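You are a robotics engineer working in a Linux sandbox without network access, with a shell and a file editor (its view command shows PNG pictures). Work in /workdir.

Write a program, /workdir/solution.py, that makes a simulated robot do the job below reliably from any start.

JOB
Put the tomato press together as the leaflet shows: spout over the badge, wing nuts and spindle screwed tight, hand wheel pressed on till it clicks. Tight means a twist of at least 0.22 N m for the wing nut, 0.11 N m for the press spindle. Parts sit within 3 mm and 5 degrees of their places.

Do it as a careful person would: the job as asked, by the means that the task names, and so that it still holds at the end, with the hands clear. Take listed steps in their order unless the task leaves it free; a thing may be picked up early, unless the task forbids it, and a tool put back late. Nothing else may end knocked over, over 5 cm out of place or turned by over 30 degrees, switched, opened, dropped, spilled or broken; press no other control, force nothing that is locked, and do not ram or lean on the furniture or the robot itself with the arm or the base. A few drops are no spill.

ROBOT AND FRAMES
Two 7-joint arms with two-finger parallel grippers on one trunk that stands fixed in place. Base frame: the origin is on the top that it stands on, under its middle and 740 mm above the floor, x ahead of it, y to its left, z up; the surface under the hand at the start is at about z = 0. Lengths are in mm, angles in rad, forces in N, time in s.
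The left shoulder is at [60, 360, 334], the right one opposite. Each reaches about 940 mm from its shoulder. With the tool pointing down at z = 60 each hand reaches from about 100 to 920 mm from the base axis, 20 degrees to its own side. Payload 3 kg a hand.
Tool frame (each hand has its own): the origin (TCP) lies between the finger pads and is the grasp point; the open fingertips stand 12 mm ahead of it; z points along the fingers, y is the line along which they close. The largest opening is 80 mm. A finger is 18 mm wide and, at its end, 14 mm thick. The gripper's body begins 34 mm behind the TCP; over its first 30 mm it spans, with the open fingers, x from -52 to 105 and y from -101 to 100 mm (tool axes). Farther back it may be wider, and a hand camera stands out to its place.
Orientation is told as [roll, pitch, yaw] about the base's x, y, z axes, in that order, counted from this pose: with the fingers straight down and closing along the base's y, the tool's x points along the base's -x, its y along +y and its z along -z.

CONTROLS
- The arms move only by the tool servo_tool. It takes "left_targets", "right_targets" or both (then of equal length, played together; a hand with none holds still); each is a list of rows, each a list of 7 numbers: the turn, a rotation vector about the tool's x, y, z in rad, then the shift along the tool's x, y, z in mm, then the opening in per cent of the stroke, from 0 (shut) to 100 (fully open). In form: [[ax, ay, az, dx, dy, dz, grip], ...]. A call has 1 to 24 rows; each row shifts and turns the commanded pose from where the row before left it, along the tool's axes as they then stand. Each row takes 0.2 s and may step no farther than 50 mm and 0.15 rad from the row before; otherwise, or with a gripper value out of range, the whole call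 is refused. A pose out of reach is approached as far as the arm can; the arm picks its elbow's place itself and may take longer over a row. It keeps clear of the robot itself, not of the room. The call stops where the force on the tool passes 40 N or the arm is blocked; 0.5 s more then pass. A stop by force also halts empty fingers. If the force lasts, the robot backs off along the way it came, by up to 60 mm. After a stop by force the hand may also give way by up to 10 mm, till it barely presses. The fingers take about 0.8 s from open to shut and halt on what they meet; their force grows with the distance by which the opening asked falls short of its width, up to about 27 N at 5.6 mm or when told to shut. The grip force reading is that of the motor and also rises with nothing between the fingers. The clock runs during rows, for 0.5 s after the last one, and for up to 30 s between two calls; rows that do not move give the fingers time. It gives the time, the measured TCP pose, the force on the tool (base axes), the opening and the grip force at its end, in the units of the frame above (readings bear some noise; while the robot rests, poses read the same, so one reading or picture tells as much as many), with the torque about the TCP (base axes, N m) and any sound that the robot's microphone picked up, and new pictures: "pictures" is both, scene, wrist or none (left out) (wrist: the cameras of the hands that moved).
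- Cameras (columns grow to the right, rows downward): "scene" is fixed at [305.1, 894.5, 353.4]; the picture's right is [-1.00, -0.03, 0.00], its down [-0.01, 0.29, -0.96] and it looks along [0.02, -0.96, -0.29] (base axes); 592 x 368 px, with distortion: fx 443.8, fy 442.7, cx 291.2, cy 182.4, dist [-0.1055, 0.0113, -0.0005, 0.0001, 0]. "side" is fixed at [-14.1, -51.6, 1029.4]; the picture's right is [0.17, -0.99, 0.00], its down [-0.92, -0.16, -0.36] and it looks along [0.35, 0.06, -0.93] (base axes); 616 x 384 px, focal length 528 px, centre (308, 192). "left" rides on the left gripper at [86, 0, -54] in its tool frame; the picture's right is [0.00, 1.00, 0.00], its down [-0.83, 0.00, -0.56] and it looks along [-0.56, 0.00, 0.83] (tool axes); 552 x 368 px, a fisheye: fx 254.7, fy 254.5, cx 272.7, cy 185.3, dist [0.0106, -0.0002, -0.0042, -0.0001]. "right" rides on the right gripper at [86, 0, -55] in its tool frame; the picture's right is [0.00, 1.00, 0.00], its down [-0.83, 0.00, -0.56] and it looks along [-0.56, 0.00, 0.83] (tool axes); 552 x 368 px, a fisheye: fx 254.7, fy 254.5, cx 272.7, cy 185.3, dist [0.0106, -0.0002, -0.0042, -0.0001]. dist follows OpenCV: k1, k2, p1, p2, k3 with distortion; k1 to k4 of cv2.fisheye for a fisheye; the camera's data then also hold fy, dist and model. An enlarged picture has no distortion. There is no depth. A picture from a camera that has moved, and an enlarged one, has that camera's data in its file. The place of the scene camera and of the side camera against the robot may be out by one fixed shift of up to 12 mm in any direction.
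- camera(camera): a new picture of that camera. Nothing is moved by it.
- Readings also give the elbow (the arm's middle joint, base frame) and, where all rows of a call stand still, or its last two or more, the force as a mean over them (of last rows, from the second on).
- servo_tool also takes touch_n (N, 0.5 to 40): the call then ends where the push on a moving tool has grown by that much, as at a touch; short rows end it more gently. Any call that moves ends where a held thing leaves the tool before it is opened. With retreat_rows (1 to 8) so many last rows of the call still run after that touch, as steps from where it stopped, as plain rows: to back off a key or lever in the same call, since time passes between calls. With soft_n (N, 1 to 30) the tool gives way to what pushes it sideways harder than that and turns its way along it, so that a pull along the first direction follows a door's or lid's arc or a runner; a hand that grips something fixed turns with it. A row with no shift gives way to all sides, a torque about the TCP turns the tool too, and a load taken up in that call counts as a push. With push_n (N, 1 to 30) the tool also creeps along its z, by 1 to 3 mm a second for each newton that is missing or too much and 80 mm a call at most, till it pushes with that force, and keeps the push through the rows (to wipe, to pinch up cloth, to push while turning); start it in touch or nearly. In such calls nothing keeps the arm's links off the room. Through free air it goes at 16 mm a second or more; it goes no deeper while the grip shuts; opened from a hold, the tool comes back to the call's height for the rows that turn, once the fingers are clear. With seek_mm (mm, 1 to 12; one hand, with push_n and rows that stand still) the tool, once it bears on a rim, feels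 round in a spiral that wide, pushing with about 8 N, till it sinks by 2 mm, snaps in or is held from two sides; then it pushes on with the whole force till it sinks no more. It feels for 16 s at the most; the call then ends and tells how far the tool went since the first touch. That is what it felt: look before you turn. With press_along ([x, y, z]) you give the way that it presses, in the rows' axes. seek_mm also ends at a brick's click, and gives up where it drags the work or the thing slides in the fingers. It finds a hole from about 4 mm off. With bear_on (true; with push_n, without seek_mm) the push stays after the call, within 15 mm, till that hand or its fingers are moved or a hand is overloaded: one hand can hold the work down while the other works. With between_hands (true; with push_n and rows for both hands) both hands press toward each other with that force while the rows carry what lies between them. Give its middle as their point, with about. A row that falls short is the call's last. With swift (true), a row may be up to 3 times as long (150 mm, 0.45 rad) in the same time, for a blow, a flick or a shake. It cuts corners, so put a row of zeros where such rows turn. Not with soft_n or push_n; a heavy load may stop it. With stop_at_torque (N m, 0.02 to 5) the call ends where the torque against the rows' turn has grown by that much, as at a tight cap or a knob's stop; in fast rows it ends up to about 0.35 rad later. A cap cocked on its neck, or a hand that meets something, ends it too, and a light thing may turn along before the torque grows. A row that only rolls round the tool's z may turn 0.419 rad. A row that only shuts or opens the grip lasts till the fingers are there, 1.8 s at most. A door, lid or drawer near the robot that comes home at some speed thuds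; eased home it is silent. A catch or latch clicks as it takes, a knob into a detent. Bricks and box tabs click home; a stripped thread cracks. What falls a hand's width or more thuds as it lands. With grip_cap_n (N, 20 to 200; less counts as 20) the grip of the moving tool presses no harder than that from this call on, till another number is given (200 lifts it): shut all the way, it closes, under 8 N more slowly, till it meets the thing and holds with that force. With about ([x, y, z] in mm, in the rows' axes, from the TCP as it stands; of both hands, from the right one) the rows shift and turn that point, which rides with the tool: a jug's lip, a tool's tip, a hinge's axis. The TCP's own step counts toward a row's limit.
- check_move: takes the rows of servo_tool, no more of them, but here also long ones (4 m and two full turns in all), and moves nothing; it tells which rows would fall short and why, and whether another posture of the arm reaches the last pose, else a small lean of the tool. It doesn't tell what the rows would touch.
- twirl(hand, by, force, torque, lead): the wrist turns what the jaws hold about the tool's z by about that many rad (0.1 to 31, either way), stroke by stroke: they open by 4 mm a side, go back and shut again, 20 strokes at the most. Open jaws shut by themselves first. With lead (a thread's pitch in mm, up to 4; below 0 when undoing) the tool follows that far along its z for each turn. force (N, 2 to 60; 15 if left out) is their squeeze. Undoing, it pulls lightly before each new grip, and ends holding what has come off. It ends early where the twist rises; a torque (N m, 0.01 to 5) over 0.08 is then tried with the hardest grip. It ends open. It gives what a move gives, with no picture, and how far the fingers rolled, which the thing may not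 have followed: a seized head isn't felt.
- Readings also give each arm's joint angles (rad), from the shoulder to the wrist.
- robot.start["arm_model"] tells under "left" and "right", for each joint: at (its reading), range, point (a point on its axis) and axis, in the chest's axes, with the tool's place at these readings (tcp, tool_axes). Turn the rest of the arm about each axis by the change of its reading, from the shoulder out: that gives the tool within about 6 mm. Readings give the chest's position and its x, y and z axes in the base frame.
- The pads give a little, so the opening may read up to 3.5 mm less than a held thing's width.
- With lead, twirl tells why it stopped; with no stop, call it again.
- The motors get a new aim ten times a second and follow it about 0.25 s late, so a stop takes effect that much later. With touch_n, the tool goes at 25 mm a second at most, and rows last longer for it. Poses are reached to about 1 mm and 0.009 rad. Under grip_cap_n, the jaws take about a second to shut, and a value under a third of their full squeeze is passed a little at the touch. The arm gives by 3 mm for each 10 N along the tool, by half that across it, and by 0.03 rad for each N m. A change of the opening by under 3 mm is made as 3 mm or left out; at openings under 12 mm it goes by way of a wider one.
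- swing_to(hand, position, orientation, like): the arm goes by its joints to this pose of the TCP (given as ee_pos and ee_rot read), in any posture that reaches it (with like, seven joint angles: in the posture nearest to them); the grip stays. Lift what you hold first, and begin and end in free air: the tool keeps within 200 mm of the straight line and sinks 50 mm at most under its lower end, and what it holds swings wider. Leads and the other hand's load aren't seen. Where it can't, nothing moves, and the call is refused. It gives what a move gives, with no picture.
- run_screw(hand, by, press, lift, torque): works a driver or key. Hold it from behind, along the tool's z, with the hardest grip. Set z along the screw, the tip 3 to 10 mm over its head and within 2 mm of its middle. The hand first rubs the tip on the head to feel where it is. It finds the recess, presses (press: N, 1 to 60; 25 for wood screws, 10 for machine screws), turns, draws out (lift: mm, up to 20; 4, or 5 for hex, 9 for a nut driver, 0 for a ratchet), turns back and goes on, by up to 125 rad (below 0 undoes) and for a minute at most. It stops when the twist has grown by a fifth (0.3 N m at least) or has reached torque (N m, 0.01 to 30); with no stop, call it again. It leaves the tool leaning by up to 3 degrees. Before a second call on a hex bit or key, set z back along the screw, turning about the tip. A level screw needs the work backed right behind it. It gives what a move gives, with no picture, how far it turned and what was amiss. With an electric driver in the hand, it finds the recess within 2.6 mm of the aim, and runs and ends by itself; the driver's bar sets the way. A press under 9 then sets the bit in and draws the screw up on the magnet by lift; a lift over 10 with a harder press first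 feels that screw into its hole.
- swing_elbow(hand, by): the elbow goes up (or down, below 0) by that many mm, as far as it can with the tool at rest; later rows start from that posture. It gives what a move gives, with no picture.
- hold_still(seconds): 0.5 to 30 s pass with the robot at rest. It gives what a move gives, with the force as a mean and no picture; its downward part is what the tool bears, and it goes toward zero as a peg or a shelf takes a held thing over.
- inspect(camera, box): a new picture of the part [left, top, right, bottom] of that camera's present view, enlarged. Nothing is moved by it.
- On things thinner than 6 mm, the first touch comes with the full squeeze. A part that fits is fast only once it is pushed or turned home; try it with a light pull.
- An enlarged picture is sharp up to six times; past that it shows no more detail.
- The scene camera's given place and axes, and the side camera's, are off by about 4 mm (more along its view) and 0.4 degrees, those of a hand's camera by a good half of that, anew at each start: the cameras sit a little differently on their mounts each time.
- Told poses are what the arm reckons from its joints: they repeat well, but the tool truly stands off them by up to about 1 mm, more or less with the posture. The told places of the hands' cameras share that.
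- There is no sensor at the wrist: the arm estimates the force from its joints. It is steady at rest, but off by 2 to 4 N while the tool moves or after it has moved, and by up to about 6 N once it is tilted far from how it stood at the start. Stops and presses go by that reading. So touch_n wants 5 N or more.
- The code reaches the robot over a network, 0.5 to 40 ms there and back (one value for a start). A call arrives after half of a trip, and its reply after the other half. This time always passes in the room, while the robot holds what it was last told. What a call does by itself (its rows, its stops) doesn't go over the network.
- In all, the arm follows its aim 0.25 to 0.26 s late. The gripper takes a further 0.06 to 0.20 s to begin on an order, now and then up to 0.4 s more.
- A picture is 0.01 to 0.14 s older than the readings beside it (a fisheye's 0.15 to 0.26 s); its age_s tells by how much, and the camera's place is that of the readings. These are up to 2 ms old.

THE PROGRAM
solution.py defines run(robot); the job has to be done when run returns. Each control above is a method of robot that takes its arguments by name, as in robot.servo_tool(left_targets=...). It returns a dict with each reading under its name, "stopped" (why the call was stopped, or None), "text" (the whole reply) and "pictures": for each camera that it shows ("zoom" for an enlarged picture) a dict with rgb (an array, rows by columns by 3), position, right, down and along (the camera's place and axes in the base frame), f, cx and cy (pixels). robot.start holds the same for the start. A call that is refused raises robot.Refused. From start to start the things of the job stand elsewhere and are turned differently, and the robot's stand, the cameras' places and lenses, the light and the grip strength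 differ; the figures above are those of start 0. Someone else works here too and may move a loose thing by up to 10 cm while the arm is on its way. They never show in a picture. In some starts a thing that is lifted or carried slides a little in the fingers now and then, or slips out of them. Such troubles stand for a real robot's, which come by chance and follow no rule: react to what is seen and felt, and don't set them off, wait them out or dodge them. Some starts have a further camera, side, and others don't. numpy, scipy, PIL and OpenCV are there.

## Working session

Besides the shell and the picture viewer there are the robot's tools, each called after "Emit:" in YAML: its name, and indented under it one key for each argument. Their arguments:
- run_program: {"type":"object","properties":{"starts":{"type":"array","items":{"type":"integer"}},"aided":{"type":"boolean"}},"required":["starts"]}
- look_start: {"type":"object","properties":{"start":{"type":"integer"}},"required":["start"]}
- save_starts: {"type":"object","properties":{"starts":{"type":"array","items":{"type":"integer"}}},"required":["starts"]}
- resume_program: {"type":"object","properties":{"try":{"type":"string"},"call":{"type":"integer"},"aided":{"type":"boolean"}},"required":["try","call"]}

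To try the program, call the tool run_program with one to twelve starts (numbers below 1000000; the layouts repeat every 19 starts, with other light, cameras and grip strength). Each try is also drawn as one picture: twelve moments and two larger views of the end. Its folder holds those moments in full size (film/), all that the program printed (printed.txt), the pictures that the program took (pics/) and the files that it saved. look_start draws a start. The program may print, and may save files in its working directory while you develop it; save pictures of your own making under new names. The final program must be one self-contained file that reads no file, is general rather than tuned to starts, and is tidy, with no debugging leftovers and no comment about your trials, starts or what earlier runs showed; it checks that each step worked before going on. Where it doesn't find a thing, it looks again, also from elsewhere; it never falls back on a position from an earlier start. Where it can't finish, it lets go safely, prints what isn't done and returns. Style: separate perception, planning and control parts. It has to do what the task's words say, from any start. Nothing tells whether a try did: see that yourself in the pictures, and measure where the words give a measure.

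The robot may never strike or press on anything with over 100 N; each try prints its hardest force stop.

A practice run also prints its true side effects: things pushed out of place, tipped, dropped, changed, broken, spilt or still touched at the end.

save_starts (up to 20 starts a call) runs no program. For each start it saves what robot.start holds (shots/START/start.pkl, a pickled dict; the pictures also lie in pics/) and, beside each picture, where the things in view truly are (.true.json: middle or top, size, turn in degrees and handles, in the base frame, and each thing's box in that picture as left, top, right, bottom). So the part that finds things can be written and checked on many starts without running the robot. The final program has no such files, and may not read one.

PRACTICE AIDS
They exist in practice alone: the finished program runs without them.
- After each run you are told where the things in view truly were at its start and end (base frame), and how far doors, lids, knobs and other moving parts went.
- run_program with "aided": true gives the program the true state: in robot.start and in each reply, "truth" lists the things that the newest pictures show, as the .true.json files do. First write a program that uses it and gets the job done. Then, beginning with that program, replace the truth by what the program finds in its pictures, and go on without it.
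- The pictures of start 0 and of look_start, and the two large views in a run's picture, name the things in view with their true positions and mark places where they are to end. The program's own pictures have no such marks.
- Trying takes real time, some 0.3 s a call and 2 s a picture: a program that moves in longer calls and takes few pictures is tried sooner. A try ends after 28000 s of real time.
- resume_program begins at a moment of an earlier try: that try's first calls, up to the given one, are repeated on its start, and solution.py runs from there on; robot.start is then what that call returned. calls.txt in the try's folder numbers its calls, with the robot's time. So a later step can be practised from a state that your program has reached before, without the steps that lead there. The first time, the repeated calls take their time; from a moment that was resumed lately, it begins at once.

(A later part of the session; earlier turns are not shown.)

```bash
cd /workdir && cat src/h_task.py src/g_skills.py
```

```text
# ======================================================================================
# The job, step by step
# ======================================================================================

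class Assembler:
    """Carries out the leaflet's steps, and goes on from whatever it finds when one goes wrong."""

    ACTIONS_PER_STEP, TROUBLES_OF_A_KIND = 60, 4
    PATIENCE = 2400.0  # seconds of computing after which no more trouble is looked into
    SEATED = 2.0       # a part that is seen within this height of its seat counts as seated
    CROWDING = 130.0   # loose parts that are nearer than this to each other may keep a hand away

    def __init__(self, robot):
        self.scene, self.refusal = Scene(), robot.Refused
        self.rig = Rig(robot, self.scene)
        self.observer = Observer(self.rig)
        self.handler = Handler(self.rig, self.observer)
        self.fastener = Fastener()
        self.astray = None    # the kind of a part that has fallen where the press has to be opened for it

    def prepare(self):
        for arm in self.rig.arms.values():
            arm.move(placed(arm.pose, [430, max(arm.pose[1, 3], -350), 370]))
            for _ in range(3):
                if arm.calibrate():
                    break
                arm.move(moved(arm.pose, (-40, 0, 0)))
        self.observer.survey({fit.kind for fit in LEAFLET_STEPS})
        if not self.scene.built:
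            raise Trouble("the base of the press is nowhere to be seen")

    def assemble(self):
        actions, troubles, in_doubt = Counter(), Counter(), False
        deadline = time.process_time() + self.PATIENCE
        while self.scene.steps_left():
            fit = self.scene.steps_left()[0]
            if not actions[fit]: save_state(fit.kind, self.rig)    # DEV
            actions[fit] += 1
            if actions[fit] > self.ACTIONS_PER_STEP:
                raise Trouble(f"the {fit.kind} does not come to sit as it should")
            try:
                if in_doubt:
                    self.hands_up()
                    self.observer.survey({fit.kind, self.astray} | {b.kind for b in self.scene.loose if not b.sure})
                    save_state("surveyed", self.rig, self.astray)    # DEV
                    in_doubt = False
                done = self.rescue(fit) if self.astray else self.advance(fit)
                if done:
                    self.scene.build(done)
            except (Trouble, self.refusal) as trouble:
                troubles[fit, str(trouble)] += 1
                in_doubt = in_doubt or not isinstance(trouble, NoWay)
                note("TROUBLE", trouble)
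                if troubles[fit, str(trouble)] == self.TROUBLES_OF_A_KIND or time.process_time() > deadline:
                    raise
                print(f"At the {fit.kind}: {trouble}. Looking again.")

    def advance(self, fit):
        """Do the next thing that this step needs. Returns the part once it is seen to be in place and fast."""
        if any(self.lay_aside(body) for body in self.in_the_way(fit)):
            return None
        holder = self.rig.holder()
        bodies = [holder.load] if holder else self.scene.at_press(fit.kind) or self.scene.of_kind(fit.kind)
        if not bodies or bodies[0].kind != fit.kind:
            raise Trouble(f"no {fit.kind} is at hand")
        body = min(bodies, key=lambda body: height_over_seat(body, fit, self.scene))
        height = math.inf if holder else height_over_seat(body, fit, self.scene)
        near = not holder and np.linalg.norm((body.middle - seat_of(fit, self.scene)[:3, 3])[:2]) < 15
        if near and not body.examined:
            return self.observer.examine(self.observer.go_above(body), body)
        if height > fit.stand_off + self.SEATED:
            return self.bring(fit, bodies)
        if fit.stand_off:
            return self.fasten(fit, body, height)
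        return self.check(self.observer.go_above(body), body, fit)

    def rescue(self, fit):
        """Do the next thing that is needed to get at the part that has gone astray: take parts off, the last one first."""
        if self.rig.holder():
            if not self.lay_aside(self.rig.holder().load):
                raise Trouble("there is nowhere to put down what is in the fingers")
            return
        seated = [body for body in self.scene.of_kind(fit.kind)
                  if height_over_seat(body, fit, self.scene) < fit.stand_off + self.SEATED]
        strays = [body for body in self.scene.at_press(self.astray) if body not in seated]
        note("RESCUE", self.astray, fit.kind, len(strays), len(seated))
        if not strays:
            self.astray = None
        elif not strays[0].examined:
            self.look_closer(strays[0])
        elif not self.lay_aside(strays[0]):
            if seated:
                self.take_off(fit, seated[0])
            elif self.scene.built[1:]:
                self.scene.unbuild()
            else:
                raise Trouble(f"neither hand gets at the {self.astray}")

    def check(self, arm, body, fit):
        """Look at a part. Returns it if it is on its seat."""
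        self.observer.examine(arm, body)
        note("CHECK", fit.kind, (inverse(self.scene.part(fit.mate).pose) @ body.pose)[:3, 3] - fit.seat, yaw_of(inverse(self.scene.built[0].pose) @ body.pose), height_over_seat(body, fit, self.scene))
        if height_over_seat(body, fit, self.scene) > self.SEATED:
            return None
        seat = seat_of(fit, self.scene)
        body.pose = placed(body.upright_pose, [*(body.upright_pose if fit.play else seat)[:2, 3], seat[2, 3]])
        if fit.kind == "crossbar":
            body.pose = nearest_alike(fit.kind, seat, body.pose)
        return body

    def plan(self, body, goal, without=(), besides=()):
        holder = self.rig.holder()
        held = holder and (holder.side, Grasp(inverse(holder.grip), holder.gap + 1.0))
        return plan_move(body, goal, self.scene, self.rig.working_spaces([body, *without], besides), held)

    def carry(self, body, move):
        """Take a part to where the move ends. Returns the arm that then holds it there, or None."""
        note("=====", body.kind, move.side, "held" if self.rig.holder() else body.middle, math.degrees(math.acos(-min(move.pick.grasp.pose[2, 2], 1) * .99999)), move.pick.grasp.width, move.cost, move.put.part[:3, 3], tilt_of(move.put.part), move.pick.opening, move.put.opening, move.put.rise)
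        arm, body.snug = self.rig.take_turn(move.side), False
        if not arm.load:
            tool = self.handler.approach(arm, body, move.pick)
            if tool is None or not self.handler.pick(arm, body, move.pick, tool):
                return None
        return arm if self.handler.put(arm, move.put, move.place) else None

    def in_the_way(self, fit):
        """The parts of later steps that are in the fingers, on this step's part or on the press,
        or that the crossbar would shut in."""
        if self.rig.holder():
            return [body for body in [self.rig.holder().load] if body.kind != fit.kind]
        later, base = [body for body in self.scene.loose if body.kind != fit.kind], self.scene.built[0]
        found = [rider for body in self.scene.of_kind(fit.kind) for rider in self.scene.riders(body)]
        found += [body for body in later if base.covers(body.middle) and body.middle[2] > BASE_TOP]
        if fit.kind == "crossbar":
            crossbar = Body(fit.kind, seat_of(fit, self.scene))
            found += [body for body in later
                      if crossbar.covers(body.middle, -SHUT_IN) and not self.plan(body, None, besides=[crossbar])]
        return found

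    def lay_aside(self, body):
        """Move a part to an open spot. Returns whether there is a way to do so."""
        move = self.plan(body, None)
        arm = move and self.carry(body, move)
        if arm:
            self.handler.let_go(arm, move.put)
        return bool(move)

    def bring(self, fit, bodies):
        """Make one move toward the goal with the handiest of these parts."""
        goal = goal_of(fit, self.scene)
        plans = [(move, body) for body in bodies for move in [self.plan(body, goal)] if move]
        if not plans:
            return self.make_way(min(bodies, key=lambda body: body.examined))
        move, body = min(plans, key=lambda plan: (plan[0].place is not goal, plan[0].cost))
        arm = self.carry(body, move)
        if not arm:
            return None
        if move.place is goal and goal.straight:
            return self.drive_home(arm, body, fit, move.put, fit.stand_off)
        if move.place is goal and fit.play:
            self.handler.centre(arm)
        self.handler.let_go(arm, move.put)
        return None

    def look_closer(self, body):
        self.observer.examine(self.observer.go_above(body), body)
        self.scene.set_down(body)

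    def make_way(self, body):
        """No way was found to take this part to its place. Perhaps it lies otherwise than it seemed from afar,
        or something keeps the hands from it, or it would be easier to take from somewhere else."""
        if self.rig.holder():
            raise Trouble(f"there is nowhere to put the {body.kind} down")
        if not body.examined:
            return self.look_closer(body)
        if body.moves < 7 and self.lay_aside(body):
            return None
        neighbours = sorted((other for other in self.scene.loose if other is not body
                             and np.linalg.norm(other.middle - body.middle) < self.CROWDING + other.shape.reach),
                            key=lambda other: np.linalg.norm(other.middle - body.middle))
        if neighbours and self.plan(body, None, neighbours) and any(map(self.lay_aside, neighbours)):
            return None
        if body not in self.scene.at_press(body.kind):
            raise Trouble(f"no way was found to take the {body.kind} to its place")
        print(f"The {body.kind} lies where no hand gets at it. Opening the press again.")
        self.astray = body.kind
        return None

    def take_from_above(self, fit, body, height, by_wings):
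        """Put a hand on a part that stands on its seat, in line with it. Returns the arm and its hold, or None twice."""
        found = MovePlanner(body, self.rig.working_spaces([body]), WING_FORK if by_wings else None).hold_from_above()
        if not found:
            raise Trouble(f"neither hand gets above the {fit.kind}")
        note("===== fasten", fit.kind, height, found[0], found[1].cost, found[1].joints)
        arm, hold = self.rig.take_turn(found[0]), found[1]
        tool = self.handler.approach(arm, body, hold, keep_upright=True)
        if tool is None or abs(height_over_seat(body, fit, self.scene) - height) > self.SEATED:
            return None, None
        self.handler.reach(arm, body, tool)
        if by_wings:
            arm.set_opening(hold.grasp.width)
        elif not self.handler.close_on(arm, body, hold):
            return None, None
        return arm, hold

    def fasten(self, fit, body, height):
        """Drive on a part that has been started on its seat."""
        body.snug = body.snug and height < self.SEATED
        arm, hold = self.take_from_above(fit, body, height, fit.kind == "nut" and body.snug)
        return arm and self.drive_home(arm, body, fit, hold, height)

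    def take_off(self, fit, body):
        """Do the next thing that is needed to get a part off its seat."""
        height = height_over_seat(body, fit, self.scene)
        if not fit.thread:
            if not self.lay_aside(body):
                raise Trouble(f"the {fit.kind} cannot be taken off again")
            return
        by_wings = fit.kind == "nut" and body.snug and height < self.SEATED
        arm, hold = self.take_from_above(fit, body, height, by_wings)
        if not arm:
            return
        body.snug = not by_wings
        if by_wings:
            self.fastener.loosen(arm)
        elif self.fastener.run_up(arm, fit.thread, fit.stand_off - height):
            arm.opening, body.pose = 0.0, arm.pose @ inverse(hold.grasp.pose)
            arm.take(body, inverse(hold.grasp.pose))
            self.handler.lift(arm, hold, arm.model.tool(hold.hover)[2, 3] + fit.stand_off)
            return
        body.pose = placed(upright(arm.pose @ inverse(hold.grasp.pose)), body.pose[:3, 3])
        self.handler.let_go(arm, hold._replace(opening=max(hold.opening, arm.opening)))
        self.observer.examine(arm, body)

    def drive_home(self, arm, body, fit, hold, height):
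        """Press, spin down or tighten the part in the fingers. Returns it if it is then fast on its seat."""
        fast = False
        if not fit.thread:
            fast = self.fastener.press(arm)
        elif body.snug:
            fast = body.snug = self.fastener.tighten(arm, fit.thread)
        else:
            body.snug = self.fastener.run_down(arm, fit.thread, height)
        body.pose = placed(upright(arm.pose @ inverse(hold.grasp.pose)), seat_of(fit, self.scene)[:3, 3])
        if hold.grasp is WING_FORK[0]:
            body.pose = body.pose @ rot_z(FORK_LAG)
            arm.rows([[0, 0, -FORK_LAG / 3, 0, 0, 0]] * 3)
        self.handler.let_go(arm, hold._replace(opening=max(hold.opening, arm.opening)))
        seated = self.check(arm, body, fit)
        return seated if fast else None

    def hands_up(self):
        """Open the fingers that hold no part, and lift both hands clear of everything."""
        for arm in self.rig.arms.values():
            if not arm.load and arm.opening < arm.gap - 1:
                arm.set_opening(min(arm.gap + 9, FULL_GAP))
            self.rig.rise(arm, self.rig.spaces(arm))

    def retire(self):
        """Lay down what is still held, and take both hands away."""
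        self.hands_up()
        for _ in range(3):
            if self.rig.holder():
                self.lay_aside(self.rig.holder().load)
        for arm in self.rig.arms.values():
            self.rig.park(arm)


def run(robot):
    robot = Counted(robot)    # DEV
    assembler = Assembler(robot)
    try:
        assembler.prepare()
        assembler.assemble()
        print("The press is put together.")
    except (Trouble, robot.Refused) as trouble:
        print(f"Stopped, as {trouble}. Not done: {', '.join(fit.kind for fit in assembler.scene.steps_left())}.")
    try:
        assembler.retire()
    except (Trouble, robot.Refused) as trouble:
        print(f"The hands could not be taken away, as {trouble}.")


# ======================================================================================
# Control II: both arms among the things on the table
# ======================================================================================

TALLEST_LOOSE_THING = 160.0


class Rig:
    """Moves the arms without collisions."""

    def __init__(self, robot, scene):
        self.scene = scene
        self.arms = {side: Arm(robot, side) for side in SIDES}

    def other(self, arm):
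        return self.arms["left" if arm.side == "right" else "right"]
< truncated lines 302-467 >
...ASIDE)[:, 2]
        merits[0] += 0.1
        pairs = merits + merits[:, None] + 1.6 * np.minimum(np.arccos(np.clip(sights @ sights.T, -1, 1)), 0.5)
        free = functools.lru_cache(None)(lambda k: k == 0 or space.way_free(arm.joints, ways[k], hand))
        ranked = (divmod(k, len(poses)) for k in np.argsort(-pairs, axis=None))
        views = []
        for k in sorted(set(next(pair for pair in ranked if free(pair[0]) and free(pair[1]))), reverse=True):
            if k and "force" in str(arm.move(*ways[k][1:])):
                raise Trouble(f"the {arm.side} hand met something on its way to a look")
            arm.rest()
            views += [arm.photo(subject, margin) for subject in subjects]
            if k:
                arm.go(*ways[k][1::-1])
        return views

    def locate_support(self, arm, hold, place):
        """The pose, measured from close by, of the thing onto which the held part is to go."""
        support, shape = place.support, arm.load.shape
        middles = [(x, 0, 0) for x in COLUMNS] if arm.load.kind == "crossbar" else [(0, 0, 0)]
        radius = 5.0 if arm.load.kind in ("crossbar", "sleeve", "washer", "nut", "button") else shape.high[0] + 8
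        ring = np.array([(radius * math.cos(a), radius * math.sin(a), place.entry + 1) for a in circle_of(12)])
        others = self.scene.blockers([arm.load, support])
        views = self.close_views(arm, [apply(hold.part, ring + middle) for middle in middles], 22.0, others)
        doubt, widest = (1e-4, 1e-4, 0.01, 3, 3, 2), 3.0
        if support in self.scene.built:
            if not fit_press(self.scene, views):
                show(views, self.scene.blockers([arm.load]))
                raise Trouble("the press is not where it was")
            doubt, widest = (1e-4, 1e-4, 0.005, 1, 1, 0.7), 1.5
        others = self.scene.blockers([arm.load, support])
        pose, _ = best_fit(support.shape, support.pose, views, doubt, others, widest=widest)
        note("support", support.kind, pose[:3, 3], "moved", pose[:3, 3] - support.pose[:3, 3], _)
        show(views, [(support.shape, pose)], others)
        if support not in self.scene.built:
            support.pose = pose
        return pose

    def go_above(self, body):
        """The arm whose camera looks down on a part from close by. If none does, one is brought there."""
        arm = self.rig.working_arm()
        if arm.pose[2, 2] < -0.8 and np.linalg.norm(arm.pose[:3, 3] - body.middle) < 160 or self.rig.holder():
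            return arm
        spaces = self.rig.working_spaces([])
        for height, x, side in itertools.product((190, 270), (50, -50, 110), (arm.side, self.rig.other(arm).side)):
            looker = self.rig.arms[side]
            joints = spaces[side].lookout(body.middle + (x, 0, height), body.middle, looker.joints, looker.points())
            if joints is not None:
                self.rig.travel(self.rig.take_turn(side), joints)
                return looker
        return arm

    def examine(self, arm, body):
        """Measure a loose part's pose from close by; if it is on the press, the press's too."""
        mark = LOOKS[body.kind].mark or body.shape
        subject = np.concatenate([body.surface(9.0), apply(body.pose, mark.surface(2.0 if mark is not body.shape else 9.0))])
        views = self.close_views(arm, [subject], 14.0, self.scene.blockers())
        if self.scene.built[0].covers(body.middle) and body.middle[2] > BASE_TOP:
            fit_press(self.scene, views, [(body.shape, body.pose)])
        area = body.middle[:2] + np.array([[-1], [1]]) * (15 + body.shape.reach / 3)
        match = Search(body.kind, views, self.scene, area, without=[body]).close_up(body.pose)
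        note("examine", body.kind, match.body.middle, tilt_of(match.body.pose), "moved", match.body.middle - body.middle, match.likeness)
        show(views, [(body.shape, match.body.pose)], self.scene.blockers([body]))
        if match.likeness < PLAUSIBLE + 0.1:
            self.scene.absent.append(copy.copy(body))
            raise Trouble(f"the {body.kind} is not where it was")
        body.pose, body.examined, body.sure = match.body.pose, True, True

    def measure_grip(self, arm):
        """Measure how the held part sits in the fingers."""
        body = arm.load
        arm.rest()
        view = arm.photo(apply(arm.pose @ arm.grip, body.shape.surface(9.0)), 8.0)
        view.pose, view.blockers = inverse(arm.pose) @ view.pose, arm.blockers(np.eye(4))[:2]
        grip, support = held_pose(body.shape, arm.first_grip, arm.grip, view, [arm.last_down, -arm.pose[2, :3]])
        note("grip", body.kind, arm.gap, (grip @ inverse(arm.first_grip))[:3, 3], rotation_vector(grip @ inverse(arm.first_grip)), support)
        show([view], [(body.shape, grip)])
        arm.grip, arm.last_down = grip, -arm.pose[2, :3]


# ======================================================================================
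# Control IV: taking and placing parts
# ======================================================================================

class Handler:
    """Picks parts up and sets them down."""

    def __init__(self, rig, observer):
        self.rig, self.scene, self.observer = rig, rig.scene, observer

    def approach(self, arm, body, hold, keep_upright=False):
        """Hover over a part and look at it. Returns the tool's pose for the grip, or None if the part
        lies so differently that the grip has to be planned again."""
        arm.set_opening(hold.opening)
        self.rig.travel(arm, hold.hover)
        self.observer.examine(arm, body)
        if not keep_upright:
            self.scene.set_down(body)
        tool = nearest_alike(body.kind, body.upright_pose if keep_upright else body.pose, hold.part) @ hold.grasp.pose
        miss = (tool - hold.tool)[:3, 3] * [1, 1, 0.7]
        if np.linalg.norm(miss) < 3.5 and angle_between(tool, hold.tool) < 0.1:
            return tool
        note("replan", miss, angle_between(tool, hold.tool))
        return None

    def reach(self, arm, body, tool):
        """Bring the open fingers down around a part: right down to the ground, if a thin one lies there."""
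        tips = apply(tool, finger_points(arm.gap, 3.0))
        tips = tips[tips[:, 2] < tips[:, 2].min() + 0.8]
        ground = np.maximum(self.rig.heights([body]).height(tips, 0), self.scene.ground(tips))
        grounded = body.kind in ("nut", "washer") and np.median(tips[:, 2] - ground) < 2.4
        arm.settle(moved(tool, 22 * UP), tolerance=0.6, lean=0.02)
        stop = arm.lower(arm.pose[2, 3] - tool[2, 3] + 0.2, 2.0, touch_n=TOUCH + 1)
        if arm.pose[2, 3] > tool[2, 3] + 2:
            stop = not arm.feel_down(tool[2, 3], 1.0)
        note("down", bool(stop), arm.pose[:3, 3] - tool[:3, 3], arm.force)
        if arm.pose[2, 3] > tool[2, 3] + 3:
            raise Trouble(f"the fingers met something on their way to the {body.kind}")
        if grounded and not stop:
            stop = arm.lower(6.0, 0.8, touch_n=TOUCH - 1)
            note("grounded", bool(stop), arm.pose[:3, 3] - tool[:3, 3], arm.force)
        elif stop and not grounded:
            arm.lower(-0.8, 1.0)

    def close_on(self, arm, body, hold):
        """Shut the fingers on a part. If they get no good grip, they leave it again. Returns whether they hold it."""
        width = hold.grasp.width
        arm.shut_gently(width)
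        note("shut", arm.gap, arm.force)
        by_wing_tips = body.kind == "nut" and width > 38
        least = 39.7 - 0.4 * body.fumbles if by_wing_tips else max(width / 2, width - 5.0) - 0.5
        if least < arm.gap < min(1.5 * width, width + 5.0):
            return True
        body.fumbles += 1
        self.let_go(arm, hold)
        if body.fumbles % 3 == 0:
            raise Trouble(f"the fingers do not close on the {body.kind} as they should")
        return False

    def pick(self, arm, body, hold, tool):
        """Take a part and lift it. Returns whether it is in the fingers."""
        hover = arm.pose[2, 3]
        self.reach(arm, body, tool)
        if not self.close_on(arm, body, hold):
            return False
        body.pose, miss = tool @ inverse(hold.grasp.pose), inverse(arm.pose) @ tool
        arm.take(body, moved(miss, (0, -miss[1, 3], 0)) @ inverse(hold.grasp.pose))
        self.lift(arm, hold, hover)
        return True

    def lift(self, arm, hold, height):
        body = arm.load
        if arm.lower(-12.0, 4.0, touch_n=BUMP):
            self.let_go(arm, hold)
            raise Trouble(f"the {body.kind} does not come up")
        arm.go(placed(arm.pose, [*arm.pose[:2, 3], height]), step=20.0)
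        self.observer.measure_grip(arm)

    def insert(self, arm, target, hold, place):
        """Lower the held part onto its seat by feel. Returns whether it got there."""
        tool = target @ inverse(arm.grip)
        arm.settle(moved(tool, (max(place.entry, hold.rise) + 5) * UP), arm.grip[:3, 3], lean=0.008)
        end = hold.rise if place.drop else -3.0
        entered = tool[2, 3] + max(place.entry - 5, 4)
        if not arm.feel_down(entered, 1.0) and arm.pose[2, 3] > tool[2, 3] + place.entry - 3 > tool[2, 3] + 3:
            arm.seek()
        for height, step in ((4 + hold.rise, 4.0), (end, 1.0)):
            if arm.pose[2, 3] > entered + 2:
                break
            if not arm.feel_down(tool[2, 3] + height, step):
                if arm.pose[2, 3] < tool[2, 3] + hold.rise + 6:
                    break
                arm.seek()
        note("inserted", apply(arm.pose, arm.grip[:3, 3]) - target[:3, 3], arm.force, arm.torque)
        return arm.pose[2, 3] < tool[2, 3] + hold.rise + 3.0

    def put(self, arm, hold, place):
        """Take the held part to a place and seat it there, still holding it.
        Returns False if it has shifted in the fingers so far that the move has to be planned again."""
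        if has_shifted(arm.grip, hold):
            return False
        self.rig.travel(arm, hold.hover)
        hover, seat = arm.pose, place.support and inverse(place.support.pose) @ hold.part
        for _ in range(3):
            if place.support:
                hold = hold._replace(part=self.observer.locate_support(arm, hold, place) @ seat)
            self.observer.measure_grip(arm)
            if has_shifted(arm.grip, hold):
                return False
            if self.insert(arm, hold.part, hold, place):
                self.scene.relocate(arm.load, place.at_rest(hold.part))
                return True
            arm.go(placed(arm.pose, [*arm.pose[:2, 3], hover[2, 3]]), hover, step=10.0)
        raise Trouble(f"the {arm.load.kind} does not go into its place")

    def centre(self, arm):
        """Slide the held part, and whatever it touches, to the middle of the press."""
        aside = (self.scene.built[0].pose - arm.pose @ arm.grip)[:3, 3] * (1, 1, 0)
        note("centre", aside)
        if np.linalg.norm(aside) > 0.5:
            arm.settle(moved(arm.pose, aside + 2.0 * UP), arm.grip[:3, 3], lean=0.02)
            arm.feel_down(arm.pose[2, 3] - 4.0, 1.0)
            arm.load.pose = moved(arm.load.pose, aside)

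    def let_go(self, arm, hold):
        arm.load = None
        arm.set_opening(hold.opening)
        note("open", arm.gap, arm.force)
        arm.lower(-12.0, 4.0)
        arm.go(placed(arm.pose, [*arm.pose[:2, 3], arm.model.tool(hold.hover)[2, 3]]), step=25.0)


def has_shifted(grip, hold):
    """Whether a part sits in the fingers so differently that the hand may lack room."""
    change = grip @ hold.grasp.pose
    return np.linalg.norm(change[:3, 3]) > 2.5 or np.linalg.norm(rotation_vector(change)) > 0.07


class Fastener:
    """Screws or presses a part home. The hand is on it already, in line with it."""

    TWIST_RESERVE = 3.0    # the wrist's torque is only an estimate, and includes the fingers' rubbing

    @staticmethod
    def run_down(arm, thread, height):
        """Spin a part down its thread, for as long as the hand stays over it. Returns whether it came to a stop."""
        start, travel = arm.pose[:3, 3], 0.0
        while travel < height + 2 * thread.pitch:
            rolled, stop = arm.twirl(3 * math.pi, thread)
            if stop or rolled < 0.1 or np.linalg.norm((arm.pose[:3, 3] - start)[:2]) > 2.5:
                return "twist" in str(stop)
            travel += thread.pitch * rolled / (2 * math.pi)
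            arm.settle(placed(upright(arm.pose, 0.0, -UP), start - min(travel, height) * UP), tolerance=0.7, lean=0.02)
        return False

    @staticmethod
    def run_up(arm, thread, height):
        """Spin a part up its thread by this height. Returns whether it has come off in the fingers."""
        start, width, travel = arm.pose[:3, 3], arm.gap, 0.0
        while travel < height + 2 * thread.pitch:
            rolled, stop = arm.twirl(-3 * math.pi, thread)
            if stop or abs(rolled) < 0.1 or arm.gap < width + 2.5:
                break
            travel += thread.pitch * abs(rolled) / (2 * math.pi)
            arm.settle(placed(upright(arm.pose, 0.0, -UP), start + min(travel, height) * UP), tolerance=0.7, lean=0.02)
        return width / 2 < arm.gap < width + 2.5

    @staticmethod
    def loosen(arm):
        """One stroke backward, as far as the wrist goes; then the fingers come off the wings again."""
        for _ in range(16):
            if arm.model.slack(arm.joints) < 0.15 or arm.rows([[0, 0, -0.1, 0, 0, 0]]):
                break
            note("loosen", arm.twist())
        arm.rows([[0, 0, FORK_LAG / 3, 0, 0, 0]] * 3)

    def tighten(self, arm, thread):
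        """One stroke in small steps, until the part resists hard, or fairly hard for long. Returns whether it does."""
        arm.rest()
        idle, twists = arm.twist(), [0.0] * 12
        while len(twists) < 76 and not arm.rows([[0, 0, 0.05, 0, 0, 0]]) and arm.model.slack(arm.joints) > 0.03:
            twists.append(arm.twist() - idle)
            if max(twists[-1], 1.5 * np.median(twists[-12:])) > self.TWIST_RESERVE * thread.tight:
                note("tighten", np.array(twists[12:]), arm.gap)
                return True
        note("tighten FAILED", np.array(twists[12:]), arm.gap)
        return False

    @staticmethod
    def push(arm, force):
        """Push straight down, then ease off. Returns whether something was heard to click."""
        arm.rows([[0.0] * 6] * 15, push_n=force)
        note("push", arm.pose[:3, 3], arm.force, arm.reply.get("heard"))
        clicked = any(sound in str(arm.reply.get("heard")) for sound in ("click", "snap"))
        arm.rows([[0.0] * 6] * 10, push_n=1.0)
        return clicked

    def press(self, arm):
        """Press a part home. Returns whether it clicked, or else holds against a light pull."""
        if self.push(arm, 26.0):
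            return True
        holds = bool(arm.lower(-7.0, 0.5, touch_n=TOUCH))
        note("pull", holds, arm.pose[:3, 3], arm.force)
        return self.push(arm, 30.0) or holds
```

```bash
cd /workdir && sed -n 1,190p src/g_skills.py
```

```text
# ======================================================================================
# Control II: both arms among the things on the table
# ======================================================================================

TALLEST_LOOSE_THING = 160.0


class Rig:
    """Moves the arms without collisions."""

    def __init__(self, robot, scene):
        self.scene = scene
        self.arms = {side: Arm(robot, side) for side in SIDES}

    def other(self, arm):
        return self.arms["left" if arm.side == "right" else "right"]

    def holder(self):
        """The arm that has a part in its fingers, if any."""
        return next((arm for arm in self.arms.values() if arm.load), None)

    def heights(self, without=(), besides=()):
        """Until the leaflet has been seen, the far part of the table is kept clear of."""
        heights = HeightMap([*self.scene.bodies([*without, *(arm.load for arm in self.arms.values())]), *besides])
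        heights = heights if self.scene.built else heights.raised(TALLEST_LOOSE_THING, 100.0)
        return heights if self.scene.others else heights.raised(SHAPES["leaflet"].high[2] + 7, 540.0)

    def space(self, arm, heights=None, other_joints=None):
        other = self.other(arm)
        return FreeSpace(heights or self.heights(), self.scene.walls, arm.model, other.model,
                         other.joints if other_joints is None else other_joints)

    def spaces(self, arm):
        """The arm's free space if loose things might stand anywhere, and as they were last seen."""
        heights = self.heights()
        return self.space(arm, heights.raised(TALLEST_LOOSE_THING, 100.0)), self.space(arm, heights)

    def working_spaces(self, without, besides=()):
        """Each arm's free space for handling these parts, with the other arm parked."""
        heights = self.heights(without, besides)
        return {side: self.space(arm, heights, parking_for(self.other(arm).model, self.scene))
                for side, arm in self.arms.items()}

    def rise(self, arm, spaces):
        """Lift the hand straight up to where it may travel."""
        for _ in range(8):
            for space in spaces:
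                top = space.above(arm.joints, arm.points())
                if top is not None:
                    return None if top is arm.joints else arm.go(arm.model.tool(top))
            if spaces[-1].hovers([arm.pose], arm.points())[0]:
                return None
            arm.go(moved(arm.pose, 25 * UP), touch_n=BUMP)

    def cross(self, arm, joints, spaces):
        """Swing from one posture over the things to another one."""
        points = arm.points()
        for _ in range(5):
            path = next(filter(None, (space.path(arm.joints, joints, points) for space in spaces)), None)
            if path is None:
                arm.model.shun(joints)
                break
            refused = next((r for r in map(arm.swing, path) if r is not None), None)
            if refused is None:
                return
            arm.model.shun(refused)
            if spaces[-1].way_free(arm.joints, [arm.pose, arm.model.tool(refused)], points):
                arm.move(arm.model.tool(refused))
            if not arm.model.welcome(joints)[0]:
                if distance_between(arm.pose, arm.model.tool(joints)) < 5:
                    return
                break
        raise NoWay(f"the {arm.side} arm finds no way to where it is needed")

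    def travel(self, arm, joints):
        """Take the arm to a posture: up, across, and down with care."""
        spaces = self.spaces(arm)
        self.rise(arm, spaces)
        top = spaces[0].above(joints, arm.points())
        self.cross(arm, joints if top is None else top, spaces)
        if distance_between(arm.pose, arm.model.tool(joints)) > 8:
            arm.go(arm.model.tool(joints), step=10.0, touch_n=BUMP)

    def is_parked(self, arm):
        return np.abs(arm.joints - parking_for(arm.model, self.scene)).max() < 0.2

    def park(self, arm):
        if not self.is_parked(arm):
            self.travel(arm, parking_for(arm.model, self.scene))

    def working_arm(self):
        return min(self.arms.values(), key=self.is_parked)

    def take_turn(self, side):
        """The arm of that side, with the other one out of its way."""
        self.park(self.other(self.arms[side]))
        return self.arms[side]


# ======================================================================================
# Control III: going to look
# ======================================================================================

class Observer:
    """Takes the pictures that tell where things are, and keeps the scene up to date."""

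    # The lines across the table along which each hand looks, at first and when something is missing.
    LANES = [{"left": 290, "right": -220}, {"left": 120, "right": -380}, {"left": 440, "right": -50}]
    TABLE_FRAMES = (((-180, -165), (45, 60)), ((-45, -165), (180, 60)))
    ROOM_FRAME = ((-180, -170), (180, 70))
    STEPS_ASIDE = [(0, 0, 0)] + [(reach * math.cos(a), reach * math.sin(a), lift)
                                 for a in circle_of(12) for reach in (45, 80) for lift in (0, 30, 70)]

    def __init__(self, rig):
        self.rig, self.scene = rig, rig.scene

    def _go_to_look(self, arm, eye, aim):
        """Bring the hand's camera to look from about this place. Returns whether it gets there."""
        joints = self.rig.spaces(arm)[0].lookout(eye, aim, arm.joints, arm.points())
        try:
            if joints is not None:
                self.rig.travel(arm, joints)
                arm.rest()
        except NoWay:
            return False
        return joints is not None

    def _sweep(self, side, y):
        """Pictures of a strip of the table from three places, and one of the room behind it."""
        arm, views, wide = self.rig.take_turn(side), [], []
        if not arm.load:
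            arm.set_opening(FULL_GAP)
        for eye in ((450, y, 420), (210, y + 110, 420), (210, y - 110, 420)):
            if self._go_to_look(arm, eye, (325, y, 0)):
                views += [arm.zoom(*frame) for frame in self.TABLE_FRAMES]
        if not self.scene.others and self._go_to_look(arm, (230, y - 60, 450), (600, y - 170, 50)):
            wide.append(arm.zoom(*self.ROOM_FRAME))
        if views and not arm.wood.any():
            arm.wood[:] = wood_chroma(views)
        return views, wide

    def _circle(self, spot):
        """Closer pictures of the table around a spot, from four sides."""
        arm, views = self.rig.take_turn("left" if spot[1] > 0 else "right"), []
        corners = np.array([(1, 1, 0), (-1, 1, 0), (-1, -1, 0), (1, -1, 0)])
        for corner in corners:
            if self._go_to_look(arm, spot + corner * (105, 125, 0) + 340 * UP, spot + 30 * UP):
                views += [arm.photo(spot + 65 * quarter + 40 * UP, 100.0) for quarter in corners]
        return views

    def survey(self, wanted):
        """Look over the whole table, and from more places until the press and the wanted kinds of part are found."""
        scene, views, wide_views, spots = self.scene, [], [], []
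        held, wary = self.rig.holder() and self.rig.holder().load, bool(scene.built)
        lost = [body for body in scene.loose if body.kind in wanted and not body.sure]
        for lanes in self.LANES:
            for side in sorted(SIDES, key=lambda s: self.rig.is_parked(self.rig.arms[s])):
                near, wide = self._sweep(side, lanes[side])
                views, wide_views = views + near, wide_views + wide
            if wide_views:
                read_walls(scene, views + wide_views)
            found = read_table(scene, views, wide_views, held, missing_kinds(scene, wanted, wary), spots)
            note("survey", [(b.kind, b.middle.round()) for b in scene.bodies()])
            if found and not spots and missing_kinds(scene, wanted, wary):
                doubtful = [scene.built[0], *lost, *(b for b in scene.loose if b.kind in wanted and not b.sure)]
                spots = [spot for spot, _ in spread_out(((b.middle * (1, 1, 0), b) for b in doubtful), 130.0)][:3]
                views += [view for spot in spots for view in self._circle(spot)]
                dump_survey(scene, views, spots, missing_kinds(scene, wanted, True))    # DEV
                found = read_table(scene, views, wide_views, held, missing_kinds(scene, wanted, wary), spots)
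                note("survey", [(b.kind, b.middle.round()) for b in scene.bodies()])
            if found and not missing_kinds(scene, wanted, False):
                return

    def close_views(self, arm, subjects, margin, others):
        """Pictures of each subject (some points) from two places near the hand's pose, to which it returns."""
        home, space, hand = arm.pose, self.rig.space(arm), arm.points()
        points = np.concatenate([subject[::len(subject) // 40 + 1] for subject in subjects])
        poses = [moved(home, step) for step in self.STEPS_ASIDE]
        ways = [[home, placed(home, [*home[:2, 3], pose[2, 3]]), pose] for pose in poses]
        sights = unit([(pose @ CAMERA_MOUNT)[:3, 3] - points.mean(0) for pose in poses])
        shares = np.array([arm.share_seen(pose, points, others) for pose in poses])
        merits = shares / (shares.max() + 0.01) + 0.3 * sights[:, 2] - 0.002 * np.array(self.STEPS_ASIDE)[:, 2]
        merits[0] += 0.1
        pairs = merits + merits[:, None] + 1.6 * np.minimum(np.arccos(np.clip(sights @ sights.T, -1, 1)), 0.5)
        free = functools.lru_cache(None)(lambda k: k == 0 or space.way_free(arm.joints, ways[k], hand))
        ranked = (divmod(k, len(poses)) for k in np.argsort(-pairs, axis=None))
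        views = []
        for k in sorted(set(next(pair for pair in ranked if free(pair[0]) and free(pair[1]))), reverse=True):
```

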